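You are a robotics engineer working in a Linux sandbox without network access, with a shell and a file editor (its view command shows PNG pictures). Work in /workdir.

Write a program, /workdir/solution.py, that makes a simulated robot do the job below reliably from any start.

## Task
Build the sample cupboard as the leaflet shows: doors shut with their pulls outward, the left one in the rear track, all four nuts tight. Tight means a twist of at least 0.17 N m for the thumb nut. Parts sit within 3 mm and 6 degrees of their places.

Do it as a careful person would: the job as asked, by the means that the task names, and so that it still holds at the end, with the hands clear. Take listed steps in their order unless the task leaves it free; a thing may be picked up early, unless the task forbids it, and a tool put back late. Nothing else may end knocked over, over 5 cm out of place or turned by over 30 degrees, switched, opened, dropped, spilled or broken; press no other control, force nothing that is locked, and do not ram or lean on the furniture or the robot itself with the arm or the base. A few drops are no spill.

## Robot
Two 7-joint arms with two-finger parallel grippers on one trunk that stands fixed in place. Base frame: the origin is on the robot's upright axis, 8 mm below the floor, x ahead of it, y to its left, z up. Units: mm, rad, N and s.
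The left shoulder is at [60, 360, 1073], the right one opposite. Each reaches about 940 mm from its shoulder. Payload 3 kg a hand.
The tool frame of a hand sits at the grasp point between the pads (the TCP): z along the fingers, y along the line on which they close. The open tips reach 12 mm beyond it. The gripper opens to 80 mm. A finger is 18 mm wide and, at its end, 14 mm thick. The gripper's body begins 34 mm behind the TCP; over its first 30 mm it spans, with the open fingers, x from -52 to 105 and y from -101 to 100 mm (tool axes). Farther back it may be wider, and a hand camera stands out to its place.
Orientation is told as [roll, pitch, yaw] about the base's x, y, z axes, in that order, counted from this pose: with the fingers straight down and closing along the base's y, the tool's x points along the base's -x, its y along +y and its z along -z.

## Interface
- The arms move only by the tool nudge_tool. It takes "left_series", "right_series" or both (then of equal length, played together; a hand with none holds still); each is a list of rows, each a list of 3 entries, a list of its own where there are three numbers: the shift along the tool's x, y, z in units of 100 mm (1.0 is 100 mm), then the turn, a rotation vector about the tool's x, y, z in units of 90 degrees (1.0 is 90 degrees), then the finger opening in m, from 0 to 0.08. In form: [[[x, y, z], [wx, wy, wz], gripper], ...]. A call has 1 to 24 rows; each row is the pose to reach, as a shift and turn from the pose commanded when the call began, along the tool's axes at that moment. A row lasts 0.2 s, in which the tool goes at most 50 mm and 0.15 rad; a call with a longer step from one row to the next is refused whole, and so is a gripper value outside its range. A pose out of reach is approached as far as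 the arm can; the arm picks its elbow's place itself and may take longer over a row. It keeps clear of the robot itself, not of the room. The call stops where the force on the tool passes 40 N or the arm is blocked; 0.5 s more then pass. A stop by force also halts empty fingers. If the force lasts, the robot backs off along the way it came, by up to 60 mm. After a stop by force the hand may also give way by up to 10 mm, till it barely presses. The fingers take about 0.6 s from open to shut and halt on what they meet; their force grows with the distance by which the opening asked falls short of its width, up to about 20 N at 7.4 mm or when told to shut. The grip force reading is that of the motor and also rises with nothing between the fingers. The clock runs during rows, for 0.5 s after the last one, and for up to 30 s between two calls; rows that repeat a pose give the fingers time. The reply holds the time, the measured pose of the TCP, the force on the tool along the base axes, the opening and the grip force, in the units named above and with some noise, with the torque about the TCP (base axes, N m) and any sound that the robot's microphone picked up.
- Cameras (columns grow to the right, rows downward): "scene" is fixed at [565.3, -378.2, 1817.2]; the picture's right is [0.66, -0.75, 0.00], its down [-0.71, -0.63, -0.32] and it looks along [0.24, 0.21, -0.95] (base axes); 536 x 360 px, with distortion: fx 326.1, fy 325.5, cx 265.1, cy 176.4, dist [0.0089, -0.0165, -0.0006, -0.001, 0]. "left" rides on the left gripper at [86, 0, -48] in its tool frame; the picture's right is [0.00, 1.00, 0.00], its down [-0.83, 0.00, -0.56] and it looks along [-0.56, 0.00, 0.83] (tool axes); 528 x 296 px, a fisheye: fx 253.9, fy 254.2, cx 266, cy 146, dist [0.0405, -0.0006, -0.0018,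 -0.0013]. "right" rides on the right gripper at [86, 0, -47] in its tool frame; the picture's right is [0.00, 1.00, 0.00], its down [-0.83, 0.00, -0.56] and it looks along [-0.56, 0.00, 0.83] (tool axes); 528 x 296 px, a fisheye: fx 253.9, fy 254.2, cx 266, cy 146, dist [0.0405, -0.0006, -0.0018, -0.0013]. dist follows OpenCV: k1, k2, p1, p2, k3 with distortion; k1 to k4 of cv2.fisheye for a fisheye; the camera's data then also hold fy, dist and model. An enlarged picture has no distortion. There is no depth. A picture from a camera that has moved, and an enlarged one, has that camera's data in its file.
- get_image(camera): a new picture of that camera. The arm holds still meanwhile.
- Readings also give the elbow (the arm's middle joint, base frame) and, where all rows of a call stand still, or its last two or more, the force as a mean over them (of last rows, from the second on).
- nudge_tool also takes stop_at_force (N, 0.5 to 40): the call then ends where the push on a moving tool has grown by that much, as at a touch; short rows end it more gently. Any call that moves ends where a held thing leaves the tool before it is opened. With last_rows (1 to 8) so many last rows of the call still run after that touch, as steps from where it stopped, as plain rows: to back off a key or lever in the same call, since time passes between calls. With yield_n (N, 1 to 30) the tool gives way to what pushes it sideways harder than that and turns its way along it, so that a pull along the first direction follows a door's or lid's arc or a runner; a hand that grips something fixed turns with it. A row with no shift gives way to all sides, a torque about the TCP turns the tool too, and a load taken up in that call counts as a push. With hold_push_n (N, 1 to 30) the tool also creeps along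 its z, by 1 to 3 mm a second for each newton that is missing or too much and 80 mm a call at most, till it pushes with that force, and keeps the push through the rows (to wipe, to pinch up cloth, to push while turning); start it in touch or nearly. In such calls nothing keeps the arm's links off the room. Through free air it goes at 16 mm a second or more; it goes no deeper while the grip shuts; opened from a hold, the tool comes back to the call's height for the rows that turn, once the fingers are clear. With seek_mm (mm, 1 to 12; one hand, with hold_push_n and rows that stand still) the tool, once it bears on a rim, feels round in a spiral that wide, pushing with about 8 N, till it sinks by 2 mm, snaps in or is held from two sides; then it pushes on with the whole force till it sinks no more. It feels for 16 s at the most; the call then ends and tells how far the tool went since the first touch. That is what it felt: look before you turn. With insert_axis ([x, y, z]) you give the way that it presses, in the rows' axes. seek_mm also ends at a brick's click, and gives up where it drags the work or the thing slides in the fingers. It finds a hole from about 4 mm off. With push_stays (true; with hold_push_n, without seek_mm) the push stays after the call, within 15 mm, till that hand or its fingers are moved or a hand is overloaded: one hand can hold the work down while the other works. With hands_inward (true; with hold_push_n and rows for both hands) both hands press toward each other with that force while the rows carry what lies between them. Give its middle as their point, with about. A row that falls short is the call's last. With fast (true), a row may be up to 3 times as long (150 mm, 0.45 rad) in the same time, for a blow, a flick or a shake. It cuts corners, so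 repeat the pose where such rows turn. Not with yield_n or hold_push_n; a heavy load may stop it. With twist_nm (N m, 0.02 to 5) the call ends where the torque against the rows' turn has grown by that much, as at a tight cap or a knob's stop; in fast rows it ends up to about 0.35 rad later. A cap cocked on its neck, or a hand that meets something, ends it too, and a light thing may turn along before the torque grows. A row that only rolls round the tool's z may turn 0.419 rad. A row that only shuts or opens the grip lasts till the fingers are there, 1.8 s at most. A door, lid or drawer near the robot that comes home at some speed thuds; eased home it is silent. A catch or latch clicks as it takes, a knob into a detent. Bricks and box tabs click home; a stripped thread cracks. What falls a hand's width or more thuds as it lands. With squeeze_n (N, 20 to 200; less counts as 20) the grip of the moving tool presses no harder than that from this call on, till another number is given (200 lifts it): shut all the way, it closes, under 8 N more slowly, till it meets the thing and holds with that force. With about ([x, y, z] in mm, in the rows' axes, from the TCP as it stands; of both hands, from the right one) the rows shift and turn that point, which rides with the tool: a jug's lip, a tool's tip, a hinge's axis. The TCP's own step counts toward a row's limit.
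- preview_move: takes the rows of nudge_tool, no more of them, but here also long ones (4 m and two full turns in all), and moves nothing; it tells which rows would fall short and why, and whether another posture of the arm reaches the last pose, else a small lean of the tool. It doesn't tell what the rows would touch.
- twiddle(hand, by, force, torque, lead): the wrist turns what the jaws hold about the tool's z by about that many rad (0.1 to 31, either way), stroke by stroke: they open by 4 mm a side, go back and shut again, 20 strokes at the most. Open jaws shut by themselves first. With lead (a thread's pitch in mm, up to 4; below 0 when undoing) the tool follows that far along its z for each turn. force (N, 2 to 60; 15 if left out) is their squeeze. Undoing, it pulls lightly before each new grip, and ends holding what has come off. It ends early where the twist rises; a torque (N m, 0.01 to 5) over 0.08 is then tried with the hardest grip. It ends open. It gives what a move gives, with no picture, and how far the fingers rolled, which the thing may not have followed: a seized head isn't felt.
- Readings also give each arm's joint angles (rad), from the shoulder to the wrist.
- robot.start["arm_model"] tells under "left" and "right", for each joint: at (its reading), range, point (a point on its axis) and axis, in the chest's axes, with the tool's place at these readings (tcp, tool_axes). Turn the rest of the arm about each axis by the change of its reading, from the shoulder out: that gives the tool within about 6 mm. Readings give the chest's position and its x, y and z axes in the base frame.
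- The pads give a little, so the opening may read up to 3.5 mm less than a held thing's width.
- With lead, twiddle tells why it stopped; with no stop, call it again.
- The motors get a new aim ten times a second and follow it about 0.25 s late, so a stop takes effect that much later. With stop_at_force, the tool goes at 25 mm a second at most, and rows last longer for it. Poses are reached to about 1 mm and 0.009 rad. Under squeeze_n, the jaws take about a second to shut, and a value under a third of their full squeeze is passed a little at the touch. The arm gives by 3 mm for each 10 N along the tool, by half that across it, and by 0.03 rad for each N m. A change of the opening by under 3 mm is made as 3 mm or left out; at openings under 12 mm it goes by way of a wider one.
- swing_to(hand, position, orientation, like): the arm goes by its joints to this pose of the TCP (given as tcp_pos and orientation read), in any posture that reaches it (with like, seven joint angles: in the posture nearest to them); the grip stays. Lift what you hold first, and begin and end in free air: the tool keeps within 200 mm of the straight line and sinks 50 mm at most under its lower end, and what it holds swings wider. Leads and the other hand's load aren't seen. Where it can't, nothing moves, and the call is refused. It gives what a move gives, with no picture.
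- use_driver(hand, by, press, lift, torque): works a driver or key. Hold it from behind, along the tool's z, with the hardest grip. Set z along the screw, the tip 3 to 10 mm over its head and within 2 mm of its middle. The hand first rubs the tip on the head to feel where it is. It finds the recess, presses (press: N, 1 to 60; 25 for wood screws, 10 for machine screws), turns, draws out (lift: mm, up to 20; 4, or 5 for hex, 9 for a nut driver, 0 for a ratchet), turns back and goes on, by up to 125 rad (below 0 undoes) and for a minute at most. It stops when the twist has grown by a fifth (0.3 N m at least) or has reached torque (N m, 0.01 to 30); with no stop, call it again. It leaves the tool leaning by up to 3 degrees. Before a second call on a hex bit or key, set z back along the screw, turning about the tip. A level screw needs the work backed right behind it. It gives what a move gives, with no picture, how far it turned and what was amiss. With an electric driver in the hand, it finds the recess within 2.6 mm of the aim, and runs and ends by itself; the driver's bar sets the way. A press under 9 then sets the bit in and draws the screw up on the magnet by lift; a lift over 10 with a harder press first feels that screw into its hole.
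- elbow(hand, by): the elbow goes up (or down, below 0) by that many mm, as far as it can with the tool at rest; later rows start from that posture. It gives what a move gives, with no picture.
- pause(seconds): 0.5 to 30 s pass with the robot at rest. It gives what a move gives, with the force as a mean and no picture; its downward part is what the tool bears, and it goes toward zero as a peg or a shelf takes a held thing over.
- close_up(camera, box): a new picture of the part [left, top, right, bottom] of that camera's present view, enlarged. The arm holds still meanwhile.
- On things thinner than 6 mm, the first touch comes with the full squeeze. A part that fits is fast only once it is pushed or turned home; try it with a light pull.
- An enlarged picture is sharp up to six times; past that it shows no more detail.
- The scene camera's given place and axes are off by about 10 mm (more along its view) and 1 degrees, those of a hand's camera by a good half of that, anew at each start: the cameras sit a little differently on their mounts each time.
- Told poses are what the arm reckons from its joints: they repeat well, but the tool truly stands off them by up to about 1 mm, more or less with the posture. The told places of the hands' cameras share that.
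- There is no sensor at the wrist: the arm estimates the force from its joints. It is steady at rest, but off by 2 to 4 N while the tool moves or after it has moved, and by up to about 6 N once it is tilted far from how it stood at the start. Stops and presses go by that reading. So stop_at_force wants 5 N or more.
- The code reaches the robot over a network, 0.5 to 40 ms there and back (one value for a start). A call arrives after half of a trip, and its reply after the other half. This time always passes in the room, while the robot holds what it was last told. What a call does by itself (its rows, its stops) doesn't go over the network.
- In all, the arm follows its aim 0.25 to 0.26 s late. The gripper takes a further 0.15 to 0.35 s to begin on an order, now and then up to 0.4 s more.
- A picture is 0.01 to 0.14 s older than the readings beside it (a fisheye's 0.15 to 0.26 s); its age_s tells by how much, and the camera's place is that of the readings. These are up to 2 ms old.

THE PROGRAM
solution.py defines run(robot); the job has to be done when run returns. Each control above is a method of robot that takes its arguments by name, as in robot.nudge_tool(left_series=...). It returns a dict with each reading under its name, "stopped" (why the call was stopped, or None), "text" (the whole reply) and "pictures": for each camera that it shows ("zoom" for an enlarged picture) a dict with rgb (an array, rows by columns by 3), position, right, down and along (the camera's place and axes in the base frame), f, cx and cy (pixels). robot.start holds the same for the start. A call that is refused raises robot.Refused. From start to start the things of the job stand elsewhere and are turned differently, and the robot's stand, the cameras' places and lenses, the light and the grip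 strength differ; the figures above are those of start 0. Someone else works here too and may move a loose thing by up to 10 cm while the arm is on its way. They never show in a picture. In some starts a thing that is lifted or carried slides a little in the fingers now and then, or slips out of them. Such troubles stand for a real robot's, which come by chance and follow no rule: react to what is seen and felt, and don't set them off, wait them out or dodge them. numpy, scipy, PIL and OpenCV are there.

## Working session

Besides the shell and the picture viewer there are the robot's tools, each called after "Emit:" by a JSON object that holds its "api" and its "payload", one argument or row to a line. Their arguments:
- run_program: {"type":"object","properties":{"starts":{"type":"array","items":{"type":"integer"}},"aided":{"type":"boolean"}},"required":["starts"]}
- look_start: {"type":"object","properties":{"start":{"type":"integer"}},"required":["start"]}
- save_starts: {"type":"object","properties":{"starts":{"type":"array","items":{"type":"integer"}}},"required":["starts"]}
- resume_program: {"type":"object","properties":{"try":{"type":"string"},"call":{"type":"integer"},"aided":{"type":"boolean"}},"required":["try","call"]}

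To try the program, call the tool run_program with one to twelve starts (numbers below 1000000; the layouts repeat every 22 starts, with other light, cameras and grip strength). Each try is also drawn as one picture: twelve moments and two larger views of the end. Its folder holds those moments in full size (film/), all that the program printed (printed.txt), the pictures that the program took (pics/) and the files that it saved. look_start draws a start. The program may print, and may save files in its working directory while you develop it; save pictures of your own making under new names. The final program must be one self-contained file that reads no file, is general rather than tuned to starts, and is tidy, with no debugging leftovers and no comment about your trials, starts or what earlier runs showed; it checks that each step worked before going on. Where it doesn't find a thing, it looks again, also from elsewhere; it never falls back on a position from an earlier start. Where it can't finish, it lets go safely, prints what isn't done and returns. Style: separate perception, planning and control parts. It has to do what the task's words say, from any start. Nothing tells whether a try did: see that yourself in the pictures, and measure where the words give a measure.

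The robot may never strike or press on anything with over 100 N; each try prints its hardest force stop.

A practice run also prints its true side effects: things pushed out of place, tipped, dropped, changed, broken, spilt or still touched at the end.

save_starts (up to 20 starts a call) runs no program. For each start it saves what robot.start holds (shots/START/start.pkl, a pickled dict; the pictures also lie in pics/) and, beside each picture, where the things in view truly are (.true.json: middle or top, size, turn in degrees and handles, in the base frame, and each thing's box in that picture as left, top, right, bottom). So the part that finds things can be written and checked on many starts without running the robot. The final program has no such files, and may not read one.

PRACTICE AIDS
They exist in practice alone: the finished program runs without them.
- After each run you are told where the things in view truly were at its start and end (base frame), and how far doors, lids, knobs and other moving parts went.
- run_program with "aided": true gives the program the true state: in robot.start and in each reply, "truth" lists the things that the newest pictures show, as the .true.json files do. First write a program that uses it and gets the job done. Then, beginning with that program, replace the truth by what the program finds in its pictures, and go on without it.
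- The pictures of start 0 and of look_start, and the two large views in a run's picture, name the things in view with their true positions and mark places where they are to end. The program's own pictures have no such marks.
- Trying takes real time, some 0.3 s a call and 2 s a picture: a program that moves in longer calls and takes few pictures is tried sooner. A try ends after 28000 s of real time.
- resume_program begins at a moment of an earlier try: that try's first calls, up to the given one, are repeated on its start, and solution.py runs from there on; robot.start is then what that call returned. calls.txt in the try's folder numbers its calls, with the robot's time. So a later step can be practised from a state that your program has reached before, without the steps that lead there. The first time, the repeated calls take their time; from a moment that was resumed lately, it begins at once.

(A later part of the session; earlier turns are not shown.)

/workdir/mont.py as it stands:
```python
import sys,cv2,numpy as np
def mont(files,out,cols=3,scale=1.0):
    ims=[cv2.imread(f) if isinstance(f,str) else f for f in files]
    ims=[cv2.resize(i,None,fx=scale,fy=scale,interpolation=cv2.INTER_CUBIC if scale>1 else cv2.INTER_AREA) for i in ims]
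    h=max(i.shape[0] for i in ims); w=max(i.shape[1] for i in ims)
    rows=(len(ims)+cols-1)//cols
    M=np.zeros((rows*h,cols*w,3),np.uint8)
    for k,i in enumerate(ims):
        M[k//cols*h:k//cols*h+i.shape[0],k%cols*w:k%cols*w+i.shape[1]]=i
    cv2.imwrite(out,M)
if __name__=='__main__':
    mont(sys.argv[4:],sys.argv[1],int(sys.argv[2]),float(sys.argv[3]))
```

View /workdir/runs/053_start253/film.png

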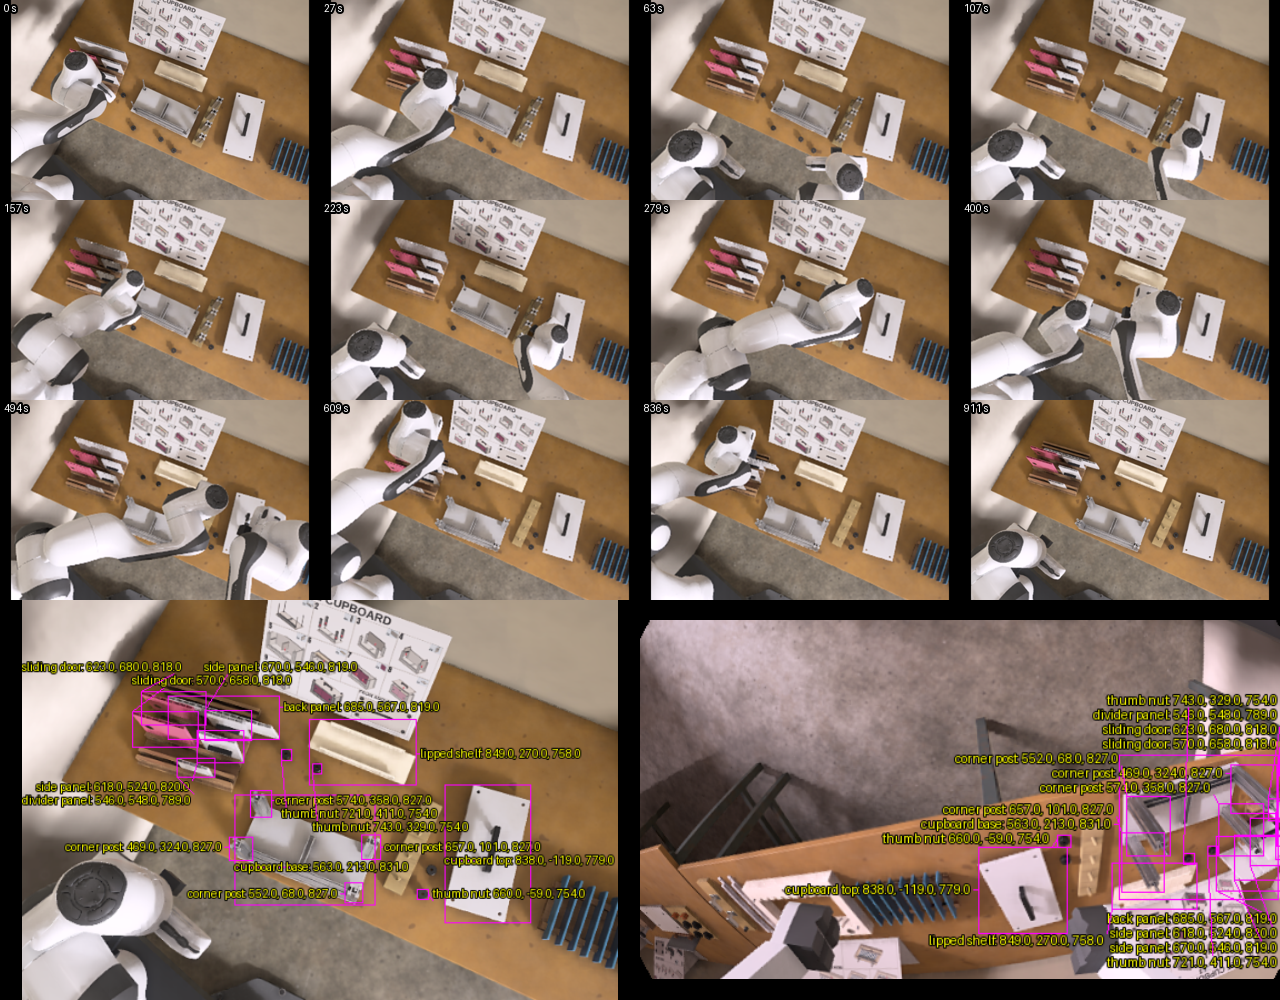

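```bash
cd /workdir; cat dev/d; grep -n -A200 "== back panel" runs/053_start253/dbg.txt | cut -c1-170 | head -60; python3 mont.py /tmp/m.png 2 0.8 runs/053_start253/pics/594_zoom.png runs/053_start253/pics/598_zoom.png runs/053_start253/pics/636_zoom.png runs/053_start253/pics/644_zoom.png
```

```text
#!/bin/bash
# dev/d RUN [grep -E pattern]
grep '^\[' /workdir/runs/$1/dbg.txt | grep -E "${2:-.}" | sed -E 's/ +/ /g; s/ [0-9]+s c[0-9]+\]//; s/^\[//; s/\[ /[/g; s/ \]/]/g' | cut -c1-${W:-170}
153:[398 582s c122] == back panel
154-[398 582s c122] take back panel left 0.02 (0.0 0.0 105.9|0.000 0.000 y0.00) 0
155-[405 594s c122]   measured back panel 0.93 [-0.56 -0.52 -0.73  2.78  1.38 -0.08]
156-[409 599s c122]   gripped 8.1 [-1.  -2.1  2. ]
157-[410 601s c122]   lifted 8.1 [ 0.5 -1.8  0.1]
158-[413 604s c122] SLIP (662.6 504.9 947.3|0.001 -0.002 y-69.73) (684.9 637.0 755.1|-0.002 -0.002 y-68.93)
159-[413 604s c122] TROUBLE the back panel slipped out of the fingers advance>fill>insert>present>go><genexpr>>try_to_go>travel>follow><genexpr>>_drive>check_hold
160-[421 615s c123]   station left 120 2.4 23
161-[423 616s c124]   candidate rack (598.5 603.9 746.6|-0.001 0.001 y-69.41) 0.29
162-[423 616s c124]   candidate rack (598.4 590.3 746.2|-0.001 0.000 y-66.80) 0.29
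163-[423 616s c125]   candidate rack (608.1 577.9 746.3|-0.001 0.000 y-69.33) 0.22
164-[432 631s c125]   station left 195 1.6 22
165-[434 632s c127]   tumbled back panel (661.9 513.1 750.4|-0.055 -0.009 y-68.28) 0.59 -8.8
166-[434 632s c128]   tumbled back panel (662.3 566.2 887.9|0.033 -0.037 y118.57) 0.62 -18.2
167-[434 632s c128]   tumbled back panel (672.2 561.6 756.9|-0.183 -0.072 y110.77) 0.89 -10.7
168-[434 632s c128]   tumbled back panel (672.2 561.7 756.1|-0.179 -0.074 y-69.26) 0.88 -10.2
169-[434 632s c128]   tumbled back panel (680.1 567.9 896.5|-0.014 0.003 y-69.16) 0.52 12.0
170-[434 632s c128]   tumbled back panel (661.9 566.3 887.9|0.038 -0.036 y118.76) 0.6 -18.4
171-[434 632s c128]   tumbled back panel (910.8 520.7 757.3|-0.794 -0.240 y106.62) 0.43 7.6
172-[434 632s c128]   tumbled back panel (651.8 547.3 889.3|0.145 0.121 y111.26) 0.73 -8.7
173-[434 632s c128]   tumbled back panel (680.9 566.0 896.3|-0.010 0.009 y110.66) 0.52 10.9
174-[434 632s c128]   tumbled back panel (833.3 468.9 807.0|-0.861 -0.258 y107.23) 0.36 -14.2
175-[434 632s c128]   tumbled back panel (636.5 548.7 882.7|-0.004 -0.090 y130.00) 0.54 -17.0
176-[434 632s c128]   tumbled back panel (672.2 561.5 757.0|-0.181 -0.073 y110.76) 0.92 -10.6
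177-[434 632s c128]   tumbled back panel (845.5 455.0 802.0|-0.582 -0.235 y108.69) 0.43 25.3
178-[434 632s c128]   tumbled back panel (612.6 531.0 888.9|0.181 0.065 y128.88) 0.63 -27.2
179-[434 632s c128]   tumbled back panel (804.4 433.4 783.0|-0.129 -0.334 y-152.30) 0.35 -0.6
180-[434 632s c129]   tumbled back panel (799.3 386.7 899.3|0.105 0.321 y-141.77) 0.3 -5.1
181-[434 632s c129]   tumbled back panel (672.9 561.1 755.5|-0.182 -0.065 y-69.45) 0.9 -10.0
182-[434 632s c129]   tumbled back panel (672.3 561.5 756.9|-0.182 -0.073 y110.74) 0.91 -10.6
183-[434 632s c129]   tumbled back panel (672.4 561.4 756.8|-0.180 -0.071 y110.61) 0.92 -10.3
184-[434 632s c129]   tumbled back panel (672.5 561.4 756.9|-0.185 -0.070 y110.71) 0.91 -10.7
185-[434 632s c129]   tumbled back panel (672.2 561.5 756.9|-0.179 -0.073 y110.75) 0.92 -10.3
186-[434 632s c129]   tumbled back panel (672.5 561.4 756.9|-0.185 -0.071 y110.73) 0.91 -10.8
187-[434 632s c129]   tumbled back panel (672.2 561.5 756.9|-0.179 -0.073 y110.75) 0.92 -10.3
188-[434 632s c129]   tumbled back panel (672.3 561.4 756.8|-0.179 -0.071 y110.65) 0.93 -10.3
189-[434 632s c129]   tumbled back panel (672.5 561.4 756.9|-0.185 -0.071 y110.73) 0.91 -10.8
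190-[434 632s c129]   found back panel (662.6 504.9 755.1|-0.002 -0.002 y-68.93) (672.3 561.4 756.8|-0.179 -0.071 y110.65)
191:[434 632s c130] == back panel
192-[434 632s c130] take back panel left 0.92 (0.0 0.0 113.9|0.000 0.000 y180.00) 8
193-[438 642s c130]   measured back panel 0.95 [-0.35  1.68 -1.02 15.89  4.52 -0.06]
194-[442 652s c130]   gripped 17.7 [-3.7 -2.3  4. ]
195-[442 652s c130] TROUBLE the back panel isn't between the fingers advance>fill>insert>take>grasp
196-[452 666s c130]   station left 105 2.1 23
197-[454 667s c132]   candidate rack (598.8 604.1 747.0|-0.001 0.001 y-68.88) 0.7
198-[454 667s c132]   candidate rack (598.8 604.1 747.1|0.000 0.001 y111.13) 0.55
199-[454 667s c132]   candidate rack (609.5 584.8 746.2|-0.001 0.000 y-76.44) 0.25
200-[454 667s c132]   found in group back panel (671.1 560.6 755.5|-0.166 -0.061 y110.60) (673.4 561.9 755.8|-0.166 -0.060 y110.66)
201:[454 667s c133] == back panel
202-[454 667s c133] take back panel left 0.89 (0.0 0.0 113.9|0.000 0.000 y180.00) 8
203-[458 675s c133]   measured back panel 0.96 [ 0.37  2.02 -0.28  0.76 -8.93  7.14]
204-[462 685s c133]   gripped 17.9 [-4.4 -1.8  1.7]
205-[462 685s c133] TROUBLE the back panel isn't between the fingers advance>fill>insert>take>grasp
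206-[472 698s c134]   station left 195 1.5 23
207-[484 715s c135]   station left 105 2.1 22
208-[486 716s c136]   candidate rack (601.2 605.2 746.9|-0.002 0.001 y-68.67) 0.53
209-[486 716s c136]   candidate rack (601.3 605.3 746.9|-0.001 0.001 y-68.69) 0.7
210-[486 716s c136]   candidate rack (601.4 605.2 746.9|-0.002 0.001 y-68.73) 0.34
211-[486 716s c136]   found in group back panel (671.4 561.6 755.2|-0.163 -0.068 y111.15) (671.1 565.4 755.2|-0.163 -0.074 y112.48)
212:[486 716s c137] == back panel
```

```bash
cd /workdir && sed -n 1,420p src/40_plan.py
```

```text
# ======================================================================
# Planning: reach and free ways
# ======================================================================

FULL_STRETCH = 715.0    # shoulder to wrist, a little short of the straight arm
TRAVEL_GAP = 10.0       # kept to the things on the way
WALL_GAP = 170.0        # planned between the elbow's middle and the wall
ELBOW_PLAY = 120.0      # how far the elbow may stray from its planned place on the way
ARM_GAP = 25.0          # kept between the arms
STROKE_STEP = 0.14
DETOURS = ((450, 200, -20), (400, 50, 40), (480, 320, -60), (330, 150, 80))    # ahead of, inside and above the shoulder


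def hand_bodies(tool, gap):
    return [Body(shape, tool) for shape in (fingers(round(gap)), PALM, CAMERA)]


class Posture:
    """How an arm stands to hold its tool at a pose: elbow up, but leaning away from a near wall."""

    def __init__(self, arm, tool):
        self.arm, self.tool = arm, tool
        upper, lower = np.hypot(UPPER_ARM_LENGTH, ELBOW_OFFSET), np.hypot(FOREARM_LENGTH, ELBOW_OFFSET)
        axis = tool[:3, 2]
        flange = tool[:3, 3] - WRIST_TO_TCP * axis
        self.forearm = unit(flange - arm.shoulder)
        for _ in range(3):
            self.outward = unit(self.forearm - (self.forearm @ axis) * axis)
            self.wrist = flange - WRIST_OFFSET * self.outward
            self.stretch = np.linalg.norm(self.wrist - arm.shoulder)
            ahead = (self.wrist - arm.shoulder) / self.stretch
            above = unit(UP - ahead[2] * ahead)
            to_elbow = min(upper, (upper ** 2 - lower ** 2 + self.stretch ** 2) / (2 * self.stretch))
            rise = np.sqrt(max(0.0, upper ** 2 - to_elbow ** 2))
            aside = np.cross(above, ahead)
            lack = WALL_GAP - arm.wall_gap(arm.shoulder + to_elbow * ahead + rise * above)
            swivel = np.clip(lack / max(1.0, rise * aside @ arm.wall[:3, 1]), 0, 0.7)
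            above = np.cos(swivel) * above - np.sin(swivel) * aside
            dip = np.arctan2(rise, self.stretch - to_elbow) + np.arctan(ELBOW_OFFSET / FOREARM_LENGTH)
            self.forearm = np.cos(dip) * ahead - np.sin(dip) * above
        climb = np.arctan2(rise, to_elbow) + np.arctan(ELBOW_OFFSET / UPPER_ARM_LENGTH)
        self.upper_arm = np.cos(climb) * ahead + np.sin(climb) * above
        self.elbow = arm.shoulder + to_elbow * ahead + rise * above
        self.bend = np.arctan2(self.forearm @ self.outward, self.forearm @ axis)
        self.roll = wrap(np.arctan2(self.outward @ tool[:3, 1], -self.outward @ tool[:3, 0]) - np.mean(arm.roll_range))
        self.spare_roll = np.ptp(arm.roll_range) / 2 - abs(self.roll)
        # Below zero, the posture comes too near the shoulder, the wall or the end of a joint.
        self.spare = min((self.stretch - 265) / 100, (self.stretch * ahead[0] - 110) / 100,
                         (FULL_STRETCH - self.stretch) / 30, self.bend - 0.25, self.spare_roll - 0.2,
                         (arm.wall_gap(self.elbow) - WALL_GAP + 20) / 100)
        self.effort = ((max(0.0, self.stretch - 670) / 40) ** 2
                       + max(0.0, 0.7 - self.spare_roll) + max(0.0, 0.6 - self.bend))

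    def bodies(self, gap):
        """The hand first, the upper arm last."""
        forearm = along(self.wrist, self.forearm, self.arm.sign * np.cross(self.tool[:3, 2], self.outward))
        upper_arm = along(self.arm.shoulder, self.upper_arm, unit(np.cross(self.upper_arm, UP)))
        return hand_bodies(self.tool, gap) + [Body(WRIST, forearm @ pose(turn=(np.pi / 2, 0, 0))),
                                              Body(FOREARM, forearm), Body(UPPER_ARM, upper_arm)]


class ElbowCourse:
    """How an arm's elbow will fare along some rows."""

    def __init__(self, arm, rows):
        self.arm, self.rows, self.planned = arm, rows, [Posture(arm, row).elbow for row in rows]
        now = arm.chain.forward(arm.joints)[1]
        self.play = max(ELBOW_PLAY, np.linalg.norm(now - Posture(arm, arm.aim).elbow) + 20)
        self.least = min(ELBOW_SIZE, arm.wall_gap(now) - 1)

    def _allows(self, joints, elbow):
        return self.arm.wall_gap(elbow) >= self.least and self.arm.chain.allows(joints)

    def from_posture(self, joints):
        """What it costs to begin with these joint angles, and for how many rows the elbow then keeps near its plan."""
        for count, (row, wanted) in enumerate(zip(self.rows, self.planned)):
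            joints, elbow = self.arm.chain.reach(joints, row)
            stray = np.linalg.norm(elbow - wanted)
            if stray > self.play or not self._allows(joints, elbow):
                return 1000 * (len(self.rows) - count) + stray, count
        return stray + max(0.0, WALL_GAP - self.arm.wall_gap(elbow)), len(self.rows)

    def best_swivel(self):
        """The joint angles to swivel through before the rows; none unless that is worth while."""
        options = [(self.from_posture(self.arm.joints)[0] - 45, [])]
        for sign in SIGNS if options[0][0] > 10 else ():
            swivel = []
            for joints, elbow in self.arm.chain.swivels(self.arm.joints, sign):
                if not self._allows(joints, elbow):
                    break
                swivel = [*swivel, joints]
                options.append((self.from_posture(joints)[0] + 3 * len(swivel), swivel))
        return min(options, key=lambda option: option[0])[1]


class Space:
    """Where an arm can go with its fingers so far open and a load, given in the tool's frame."""

    def __init__(self, arm, obstacles, gap, load=None, other_arm=(), arm_gap=ARM_GAP):
        self.arm, self.gap, self.load, self.arm_gap = arm, gap, load, arm_gap
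        self.obstacles = Solids(obstacles)
        self.other_arm = Solids(other_arm) if other_arm else None
        self.spare = 0.0

    def _bodies(self, posture):
        loads = [Body(self.load.shape, raised(posture.tool, -sag) @ self.load.pose) for sag in (0, SAG) if self.load]
        return loads + posture.bodies(self.gap)

    def _keeps_off(self, bodies, margin):
        return Solids(bodies[:-1]).clearance(self.obstacles, margin) >= margin

    def admitting(self, tool):
        """Widens the limits, if need be, so that the arm may leave this pose."""
        posture = Posture(self.arm, tool)
        self.spare = min(0.0, posture.spare - 0.05)
        if self.other_arm:
            self.arm_gap = min(self.arm_gap, Solids(self._bodies(posture)).clearance(self.other_arm, 99) - 8)
        return self

    def strain(self, tool, margin=TRAVEL_GAP):
        """The posture's effort; infinite where it is out of reach or comes nearer to a thing than margin."""
        posture = Posture(self.arm, tool)
        if posture.spare < self.spare:
            return np.inf
        bodies = self._bodies(posture)
        if not self._keeps_off(bodies, margin):
            return np.inf
        if self.other_arm and Solids(bodies).clearance(self.other_arm, self.arm_gap) < self.arm_gap:
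            return np.inf
        return posture.effort

    def clear_above(self, tool, least=0.0):
        """The lowest pose, straight above tool by least or more, from which the arm can travel, upwards too."""
        for height in least + np.arange(0.0, 240.0, 12.0):
            higher = (self._bodies(Posture(self.arm, raised(tool, height + rise))) for rise in (15, 35, 60))
            if (self.strain(raised(tool, height), TRAVEL_GAP + 1) < np.inf
                    and all(self._keeps_off(bodies, TRAVEL_GAP + 1) for bodies in higher)):
                return raised(tool, height)
        return None

    def way_out(self, tool, least):
        """The stops from tool to where the arm can travel, if any: straight up and, if need be, a little aside."""
        for reach, bearing in [(0, 0), *itertools.product((6, 15), even_turns(8))]:
            above = self.clear_above(at(reach * np.cos(bearing), reach * np.sin(bearing)) @ tool, least)
            if above is not None:
                return [raised(tool, (above - tool)[2, 3]), above] if reach else [above]
        return []

    def can_leave(self, tool, margin):
        """Whether the arm can rise from a pose to where it travels, no nearer to a thing than margin."""
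        above = self.clear_above(tool)
        return above is not None and all(self.strain(frame, margin) < np.inf
                                         for frame in between(tool, above, 20, 1)[:-1])

    def _leg(self, start, end):
        """Close poses on the straight way, turning the way round that the wrist allows; None if blocked."""
        if max(distance(start, end)) < 1e-6:
            return []
        if self.strain(end) == np.inf:
            return None
        leg = between(start, end, 22, 0.07)
        rolls = [Posture(self.arm, frame).roll for frame in [start, *leg[::6], end]]
        extra = 2 * np.pi * np.round((np.unwrap(rolls)[-1] - rolls[-1]) / (2 * np.pi))
        if extra:
            leg = [spun(stepped(start, step_between(start, end) * share), extra * share)
                   for share in np.linspace(0, 1, 81)[1:]]
        free = all(self.strain(frame) < np.inf for first in (3, 1, 2, 0) for frame in leg[first::4])
        return leg if free else None

    def _stops(self, start, end):
        """Stops for ways up, across and down, the shortest ways first."""
        def over(frame, height, pull):
            inward = unit((self.arm.shoulder - frame[:3, 3])[:2]) * pull
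            near = Posture(self.arm, frame).stretch < 600
            return at(*(0 * inward if near else inward), height - frame[2, 3]) @ frame

        low, high = sorted((start[2, 3], end[2, 3]))
        for rise, pull in sorted(itertools.product((0, 45, 90, 140, 200), (0, 30, 70)), key=sum):
            up, down = over(start, high + rise, pull), over(end, high + rise, pull)
            for turning_place in ([], [placed(up, down[:3, 3])], [placed(down, up[:3, 3])]):
                yield [up, *turning_place, down]
        for rise, pull in itertools.product((0, 70, 140, 210), (0, 50)):
            up, down = (over(frame, max(frame[2, 3], low + rise), pull) for frame in (start, end))
            for spot in DETOURS:
                hub = self.arm.before_shoulder(*spot)[:3, 3]
                yield [up, placed(up, hub), placed(down, hub), down]

    def stroke(self, tool, angle):
        """Close poses on a free turn about the tool's axis, by angle if there is room, in the sense that tightens."""
        def free(sign):
            turned = (tool @ at(yaw=sign * STROKE_STEP * k) for k in range(1, 40))
            return list(itertools.takewhile(lambda frame: self.strain(frame, 1.0) < np.inf, turned))

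        frames, count = [*free(-1)[::-1], tool, *free(1)], round(angle / STROKE_STEP) + 1
        first = max(0, len(frames) - count) // 2
        return frames[first:first + count]

    def route(self, start, end):
        """A free way as a list of close poses; None if there is none."""
        known = {}
        for stops in self._stops(start, end) if self.strain(end) < np.inf else ():
            frames = []
            for here, there in zip([start, *stops], [*stops, end]):
                key = here.tobytes() + there.tobytes()
                if key not in known:
                    known[key] = self._leg(here, there)
                if known[key] is None:
                    break
                frames += known[key]
            else:
                return frames
        return None


# ======================================================================
# Planning: grasps
# ======================================================================

TILTS = (0.0, 0.15, -0.15, 0.3, -0.3, 0.45, -0.45, 0.6, -0.6)
STEEP_TILTS = (*TILTS, 0.8, -0.8, 1.0, -1.0, 1.2, -1.2)
LEANS = tuple(sorted(np.linspace(-0.44, 0.44, 23), key=abs))
LOOKOUT = 55.0          # how far over a grasp the hand takes its last look
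WIPE = 12.0             # how far a pad wipes along a door to shut it


@dataclass
class Handling:
    """How a kind of part is taken.

    spots are where the pads' middle may go and levels how high, best first; at a pinch
    the pads go anywhere within leeway of the middle. yaws tell how the hand may be turned there.
    tilts are about the line on which the fingers close and stay in the grasp. leans are across
    it: they only add reach, and the part takes them on as it comes free after lift mm.
    socket is how deep it comes set in a slot or on a peg.
    """
    thickness: float
    opening: float
    spots: list
    levels: tuple
    lift: float
    yaws: tuple = (0.0, np.pi)
    tilts: tuple = TILTS
    leans: tuple = (0.0,)
    socket: float = 0.0
    leeway: float = 0.0


def panel_handling(shape, offsets, depths=(26, 18, 8)):
    return Handling(8, 34, [(x, 0) for x in offsets], shape.height - np.array(depths), 34,
                    leans=LEANS, socket=21, leeway=shape.high[0] - 12)


HANDLING = {
    BASE: Handling(14, 36, [(0, 0)], (FLOOR + 14.5,), 0, (np.pi / 2, -np.pi / 2), TILTS[:3]),
    POST: Handling(26, 40, [(0, 0)], POST_HEIGHT - np.array([16, 8, 32]), 45, even_turns(4), STEEP_TILTS, socket=25),
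    BACK: panel_handling(BACK, (0, 30, -30)),
    SIDE: panel_handling(SIDE, (0, 15, -15)),
    DIVIDER: panel_handling(DIVIDER, (10, -10, 20, -20, 28, -28)),
    DOOR: panel_handling(DOOR, (0, 20, -20), (19, 14, 8)),      # any deeper, and the fingers would meet the shelf
    SHELF: Handling(5, 24, [(x, 36.5 * s) for x in (0, 20, -20, 45, -45, 70, -70) for s in SIGNS], (18, 22), 40,
                    tilts=TILTS[:3], leans=LEANS, leeway=90),
    TOP: Handling(14, 44, [(0, 0)], (35, 39), 30, leeway=24),
    NUT: Handling(24, 42, [(0, 0)], (9.5, 11.5, 13.5), 30, even_turns(32)),
}
# How a fallen nut is tipped: the hand's turn on it, and its tilt as it takes the nut and as it leaves it.
TIPPINGS = ((0, 0.8, -0.4), (np.pi, -0.4, 0.8))


@dataclass
class Transfer:
    """How an arm takes a part to a goal.

    grasp and pick are the tool's poses on the part, as held and as taken: with a lean, or so
    many mm aside. A part that isn't set down level is left at the pose poise over its place.
    """
    arm: object
    grasp: np.ndarray
    cost: float
    part: Body = None
    pick: np.ndarray = None
    goal: np.ndarray = None
    lean: float = 0.0
    aside: float = 0.0
    poise: np.ndarray = field(default_factory=at)

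    def approach(self, length):
        """The tool's pose so far short of the pick, on the steepest way on which the fingers straddle the part."""
        pick = self.part.pose @ self.pick
        closing = (pick @ pose(turn=(-self.lean, 0, 0)))[:3, 1]
        return at(*length * unit(UP - closing[2] * closing)) @ pick

    @property
    def outcome(self):
        """The part as it will have settled."""
        return Body(self.part.shape, self.goal @ inverse(self.poise) @ rest_of(self.poise))


def tool_on(spot, level, yaw, tilt):
    """The tool's pose with the pads' middle at that spot and level."""
    return at(*spot, level, yaw) @ pose(turn=(0, tilt, 0)) @ FINGERS_DOWN @ at(z=-PAD_MIDDLE)


@cache
def grasps_of(shape, tilts):
    """(grasp, cost) for each way to hold a shape with the palm clear of it."""
    handling, found = HANDLING[shape], []
    ways = itertools.product(enumerate(handling.spots), handling.levels, handling.yaws, tilts)
    for (rank, spot), level, yaw, tilt in ways:
        grasp = tool_on(spot, level, yaw, tilt)
        if clearance(hand_bodies(grasp, 0)[1:], [Body(shape, at())]) > 4:
            found.append((grasp, 0.1 * rank + 0.06 * (level - handling.levels[0]) + 0.5 * abs(tilt) + 3 * tilt ** 2))
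    return found


def footings_of(nut):
    """A nut's footing, seen from the nut; one that rests on a face has it any way round."""
    rest = rest_of(nut.pose)
    return [inverse(rest) @ at(yaw=yaw) for yaw in even_turns(1 if rest is NUT_RESTS[1] else 17)]


def tippings(arms, nut):
    """The ways to tip a fallen nut so far that it settles a quarter turn nearer to upright."""
    for arm, foot, (yaw, before, after) in itertools.product(arms, footings_of(nut), TIPPINGS):
        grasp = foot @ tool_on((0, 0), 14, yaw, before)
        yield Transfer(arm, grasp, 0.0, poise=tool_on((0, 0), 15, yaw, after) @ inverse(grasp))


def extractions(arms, part):
    """Unusual ways, drawn by lot, to get a part out of a tight corner as it is, with the pads' edge if need be."""
    handling, lots = HANDLING[part.shape], random.Random(0)
    play, footings = (handling.opening - handling.thickness) / 2 - 1.5, footings_of(part)
    for arm in arms * 8000:
        shares = offset, tilt, short, aside, lean = [lots.uniform(-1, 1) for _ in range(5)]
        yaw, poise = lots.choice(handling.yaws), at()
        if part.shape is NUT:
            foot = lots.choice(footings) @ at(yaw=lots.choice(even_turns(4)) + np.pi / 4 * lean)
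            grasp, lean, poise = foot @ tool_on((6 * offset, 0), 14, 0, 0.8 * tilt), 0.0, rest_of(part.pose)
        elif part.shape is POST:
            grasp = tool_on((0, 0), POST_HEIGHT * (0.5 + 0.45 * offset), yaw, np.pi / 2 + tilt) @ at(z=-12 * abs(short))
        else:
            spot = handling.leeway * offset, lots.choice(handling.spots)[1]
            grasp = tool_on(spot, lots.choice(handling.levels), yaw, max(STEEP_TILTS) * tilt)
        cost = 0.5 * np.square(shares).sum()
        yield Transfer(arm, grasp, cost, lean=max(LEANS) * lean, aside=play * aside, poise=poise)


def cheapest_first(transfers):
    return sorted(transfers, key=lambda transfer: transfer.cost)


class Site:
    """How the arms can take up and set down a kind of part among some obstacles."""

    def __init__(self, arms, shape, obstacles):
        self.shape, self.handling, self.obstacles = shape, HANDLING[shape], obstacles
        self.spaces = {arm: Space(arm, obstacles, self.handling.opening) for arm in arms}
        self.known = {}

    def all_transfers(self, square=False):
        """Each usual grasp with each arm; square ones have no tilt."""
        grasps = grasps_of(self.shape, (0.0,) if square else self.handling.tilts)
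        return cheapest_first(Transfer(arm, *grasp) for grasp in grasps for arm in self.spaces)

    def effort(self, arm, way, height, margin):
        """What it takes to come from that height down a way, which gives the pose at each; infinite if impossible."""
        space, tool = self.spaces[arm], way(0)
        key = (arm, np.int32(np.round(100 * tool)).tobytes(), height)
            strain = 0.0
            for level in (0, height, 15, 35):
                strain = strain if strain == np.inf else max(strain, space.strain(way(level), margin))
            if strain < np.inf and not space.can_leave(way(height), margin):
                strain = np.inf
            if strain < np.inf:
                posture, crossing = Posture(arm, tool), max(0.0, -arm.sign * tool[1, 3]) / 250
                room = Solids(posture.bodies(0)[1:5]).clearance(space.obstacles, TRAVEL_GAP)
                strain += 0.02 * abs(posture.roll) + crossing ** 2 + 0.04 * (TRAVEL_GAP - room)
                misses = [distance(tool, frame) for frame in arm.awkward]
                strain += sum(0.6 + (angle < 0.25) for length, angle in misses if length < 30)
            self.known[key] = strain

    def taking(self, transfers, part, margin=2.0):
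        """Those of the transfers that can begin at this part, each with its own lean or the least that reaches."""
        flips = [flip for flip in flips_of(self.shape) if self.shape is NUT or tilt_of(part.pose @ flip) < 2.3]
        for transfer, flip in itertools.product(transfers, flips):
            pads = flip @ transfer.grasp @ at(z=PAD_MIDDLE)
            starts = (replace(transfer, part=part, lean=lean,
                              pick=pads @ pose(turn=(lean, 0, 0)) @ at(0, transfer.aside, -PAD_MIDDLE))
                      for lean in ([transfer.lean] if transfer.lean else self.handling.leans))
            start = next((start for start in starts if Posture(start.arm, part.pose @ start.pick).spare > 0.1), None)
            if start and clearance(hand_bodies(start.pick, self.handling.opening), [Body(self.shape, at())], 1) >= 1:
                start.cost += self.effort(start.arm, start.approach, LOOKOUT, margin) + 5 * abs(start.lean)
                if start.cost < np.inf:
                    yield start

    def putting(self, transfers, place, hover):
        """Those of the transfers that can end at this place, however the part's symmetry lets it be turned."""
        for transfer in transfers:
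            for goal in (place @ at(yaw=yaw) @ transfer.poise for yaw in even_turns(self.shape.symmetry or 8)):
                put = goal @ transfer.grasp
                effort = self.effort(transfer.arm, partial(raised, put), hover, 1.0)
                if effort < np.inf and Posture(transfer.arm, raised(put, hover)).spare > 0.1:
                    yield replace(transfer, goal=goal, cost=transfer.cost + effort)

    def first_with_route(self, transfers, hover):
        """The cheapest of the transfers for which the laden arm has a free way, or None."""
        for transfer in cheapest_first(transfers)[:12]:
            laden = Space(transfer.arm, without(self.obstacles, transfer.part), self.handling.thickness,
                          Body(self.shape, inverse(transfer.grasp)))
            ends = [laden.clear_above(transfer.approach(0), self.handling.lift),
                    laden.clear_above(transfer.goal @ transfer.grasp, hover)]
            if all(end is not None for end in ends) and laden.route(*ends) is not None:
                return transfer
        return None


def seatings(site, seat, base):
    """The transfers that can end in a seat on a base at that pose, with no part chosen yet."""
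    place = raised(base @ seat.pose, seat.drop)
```

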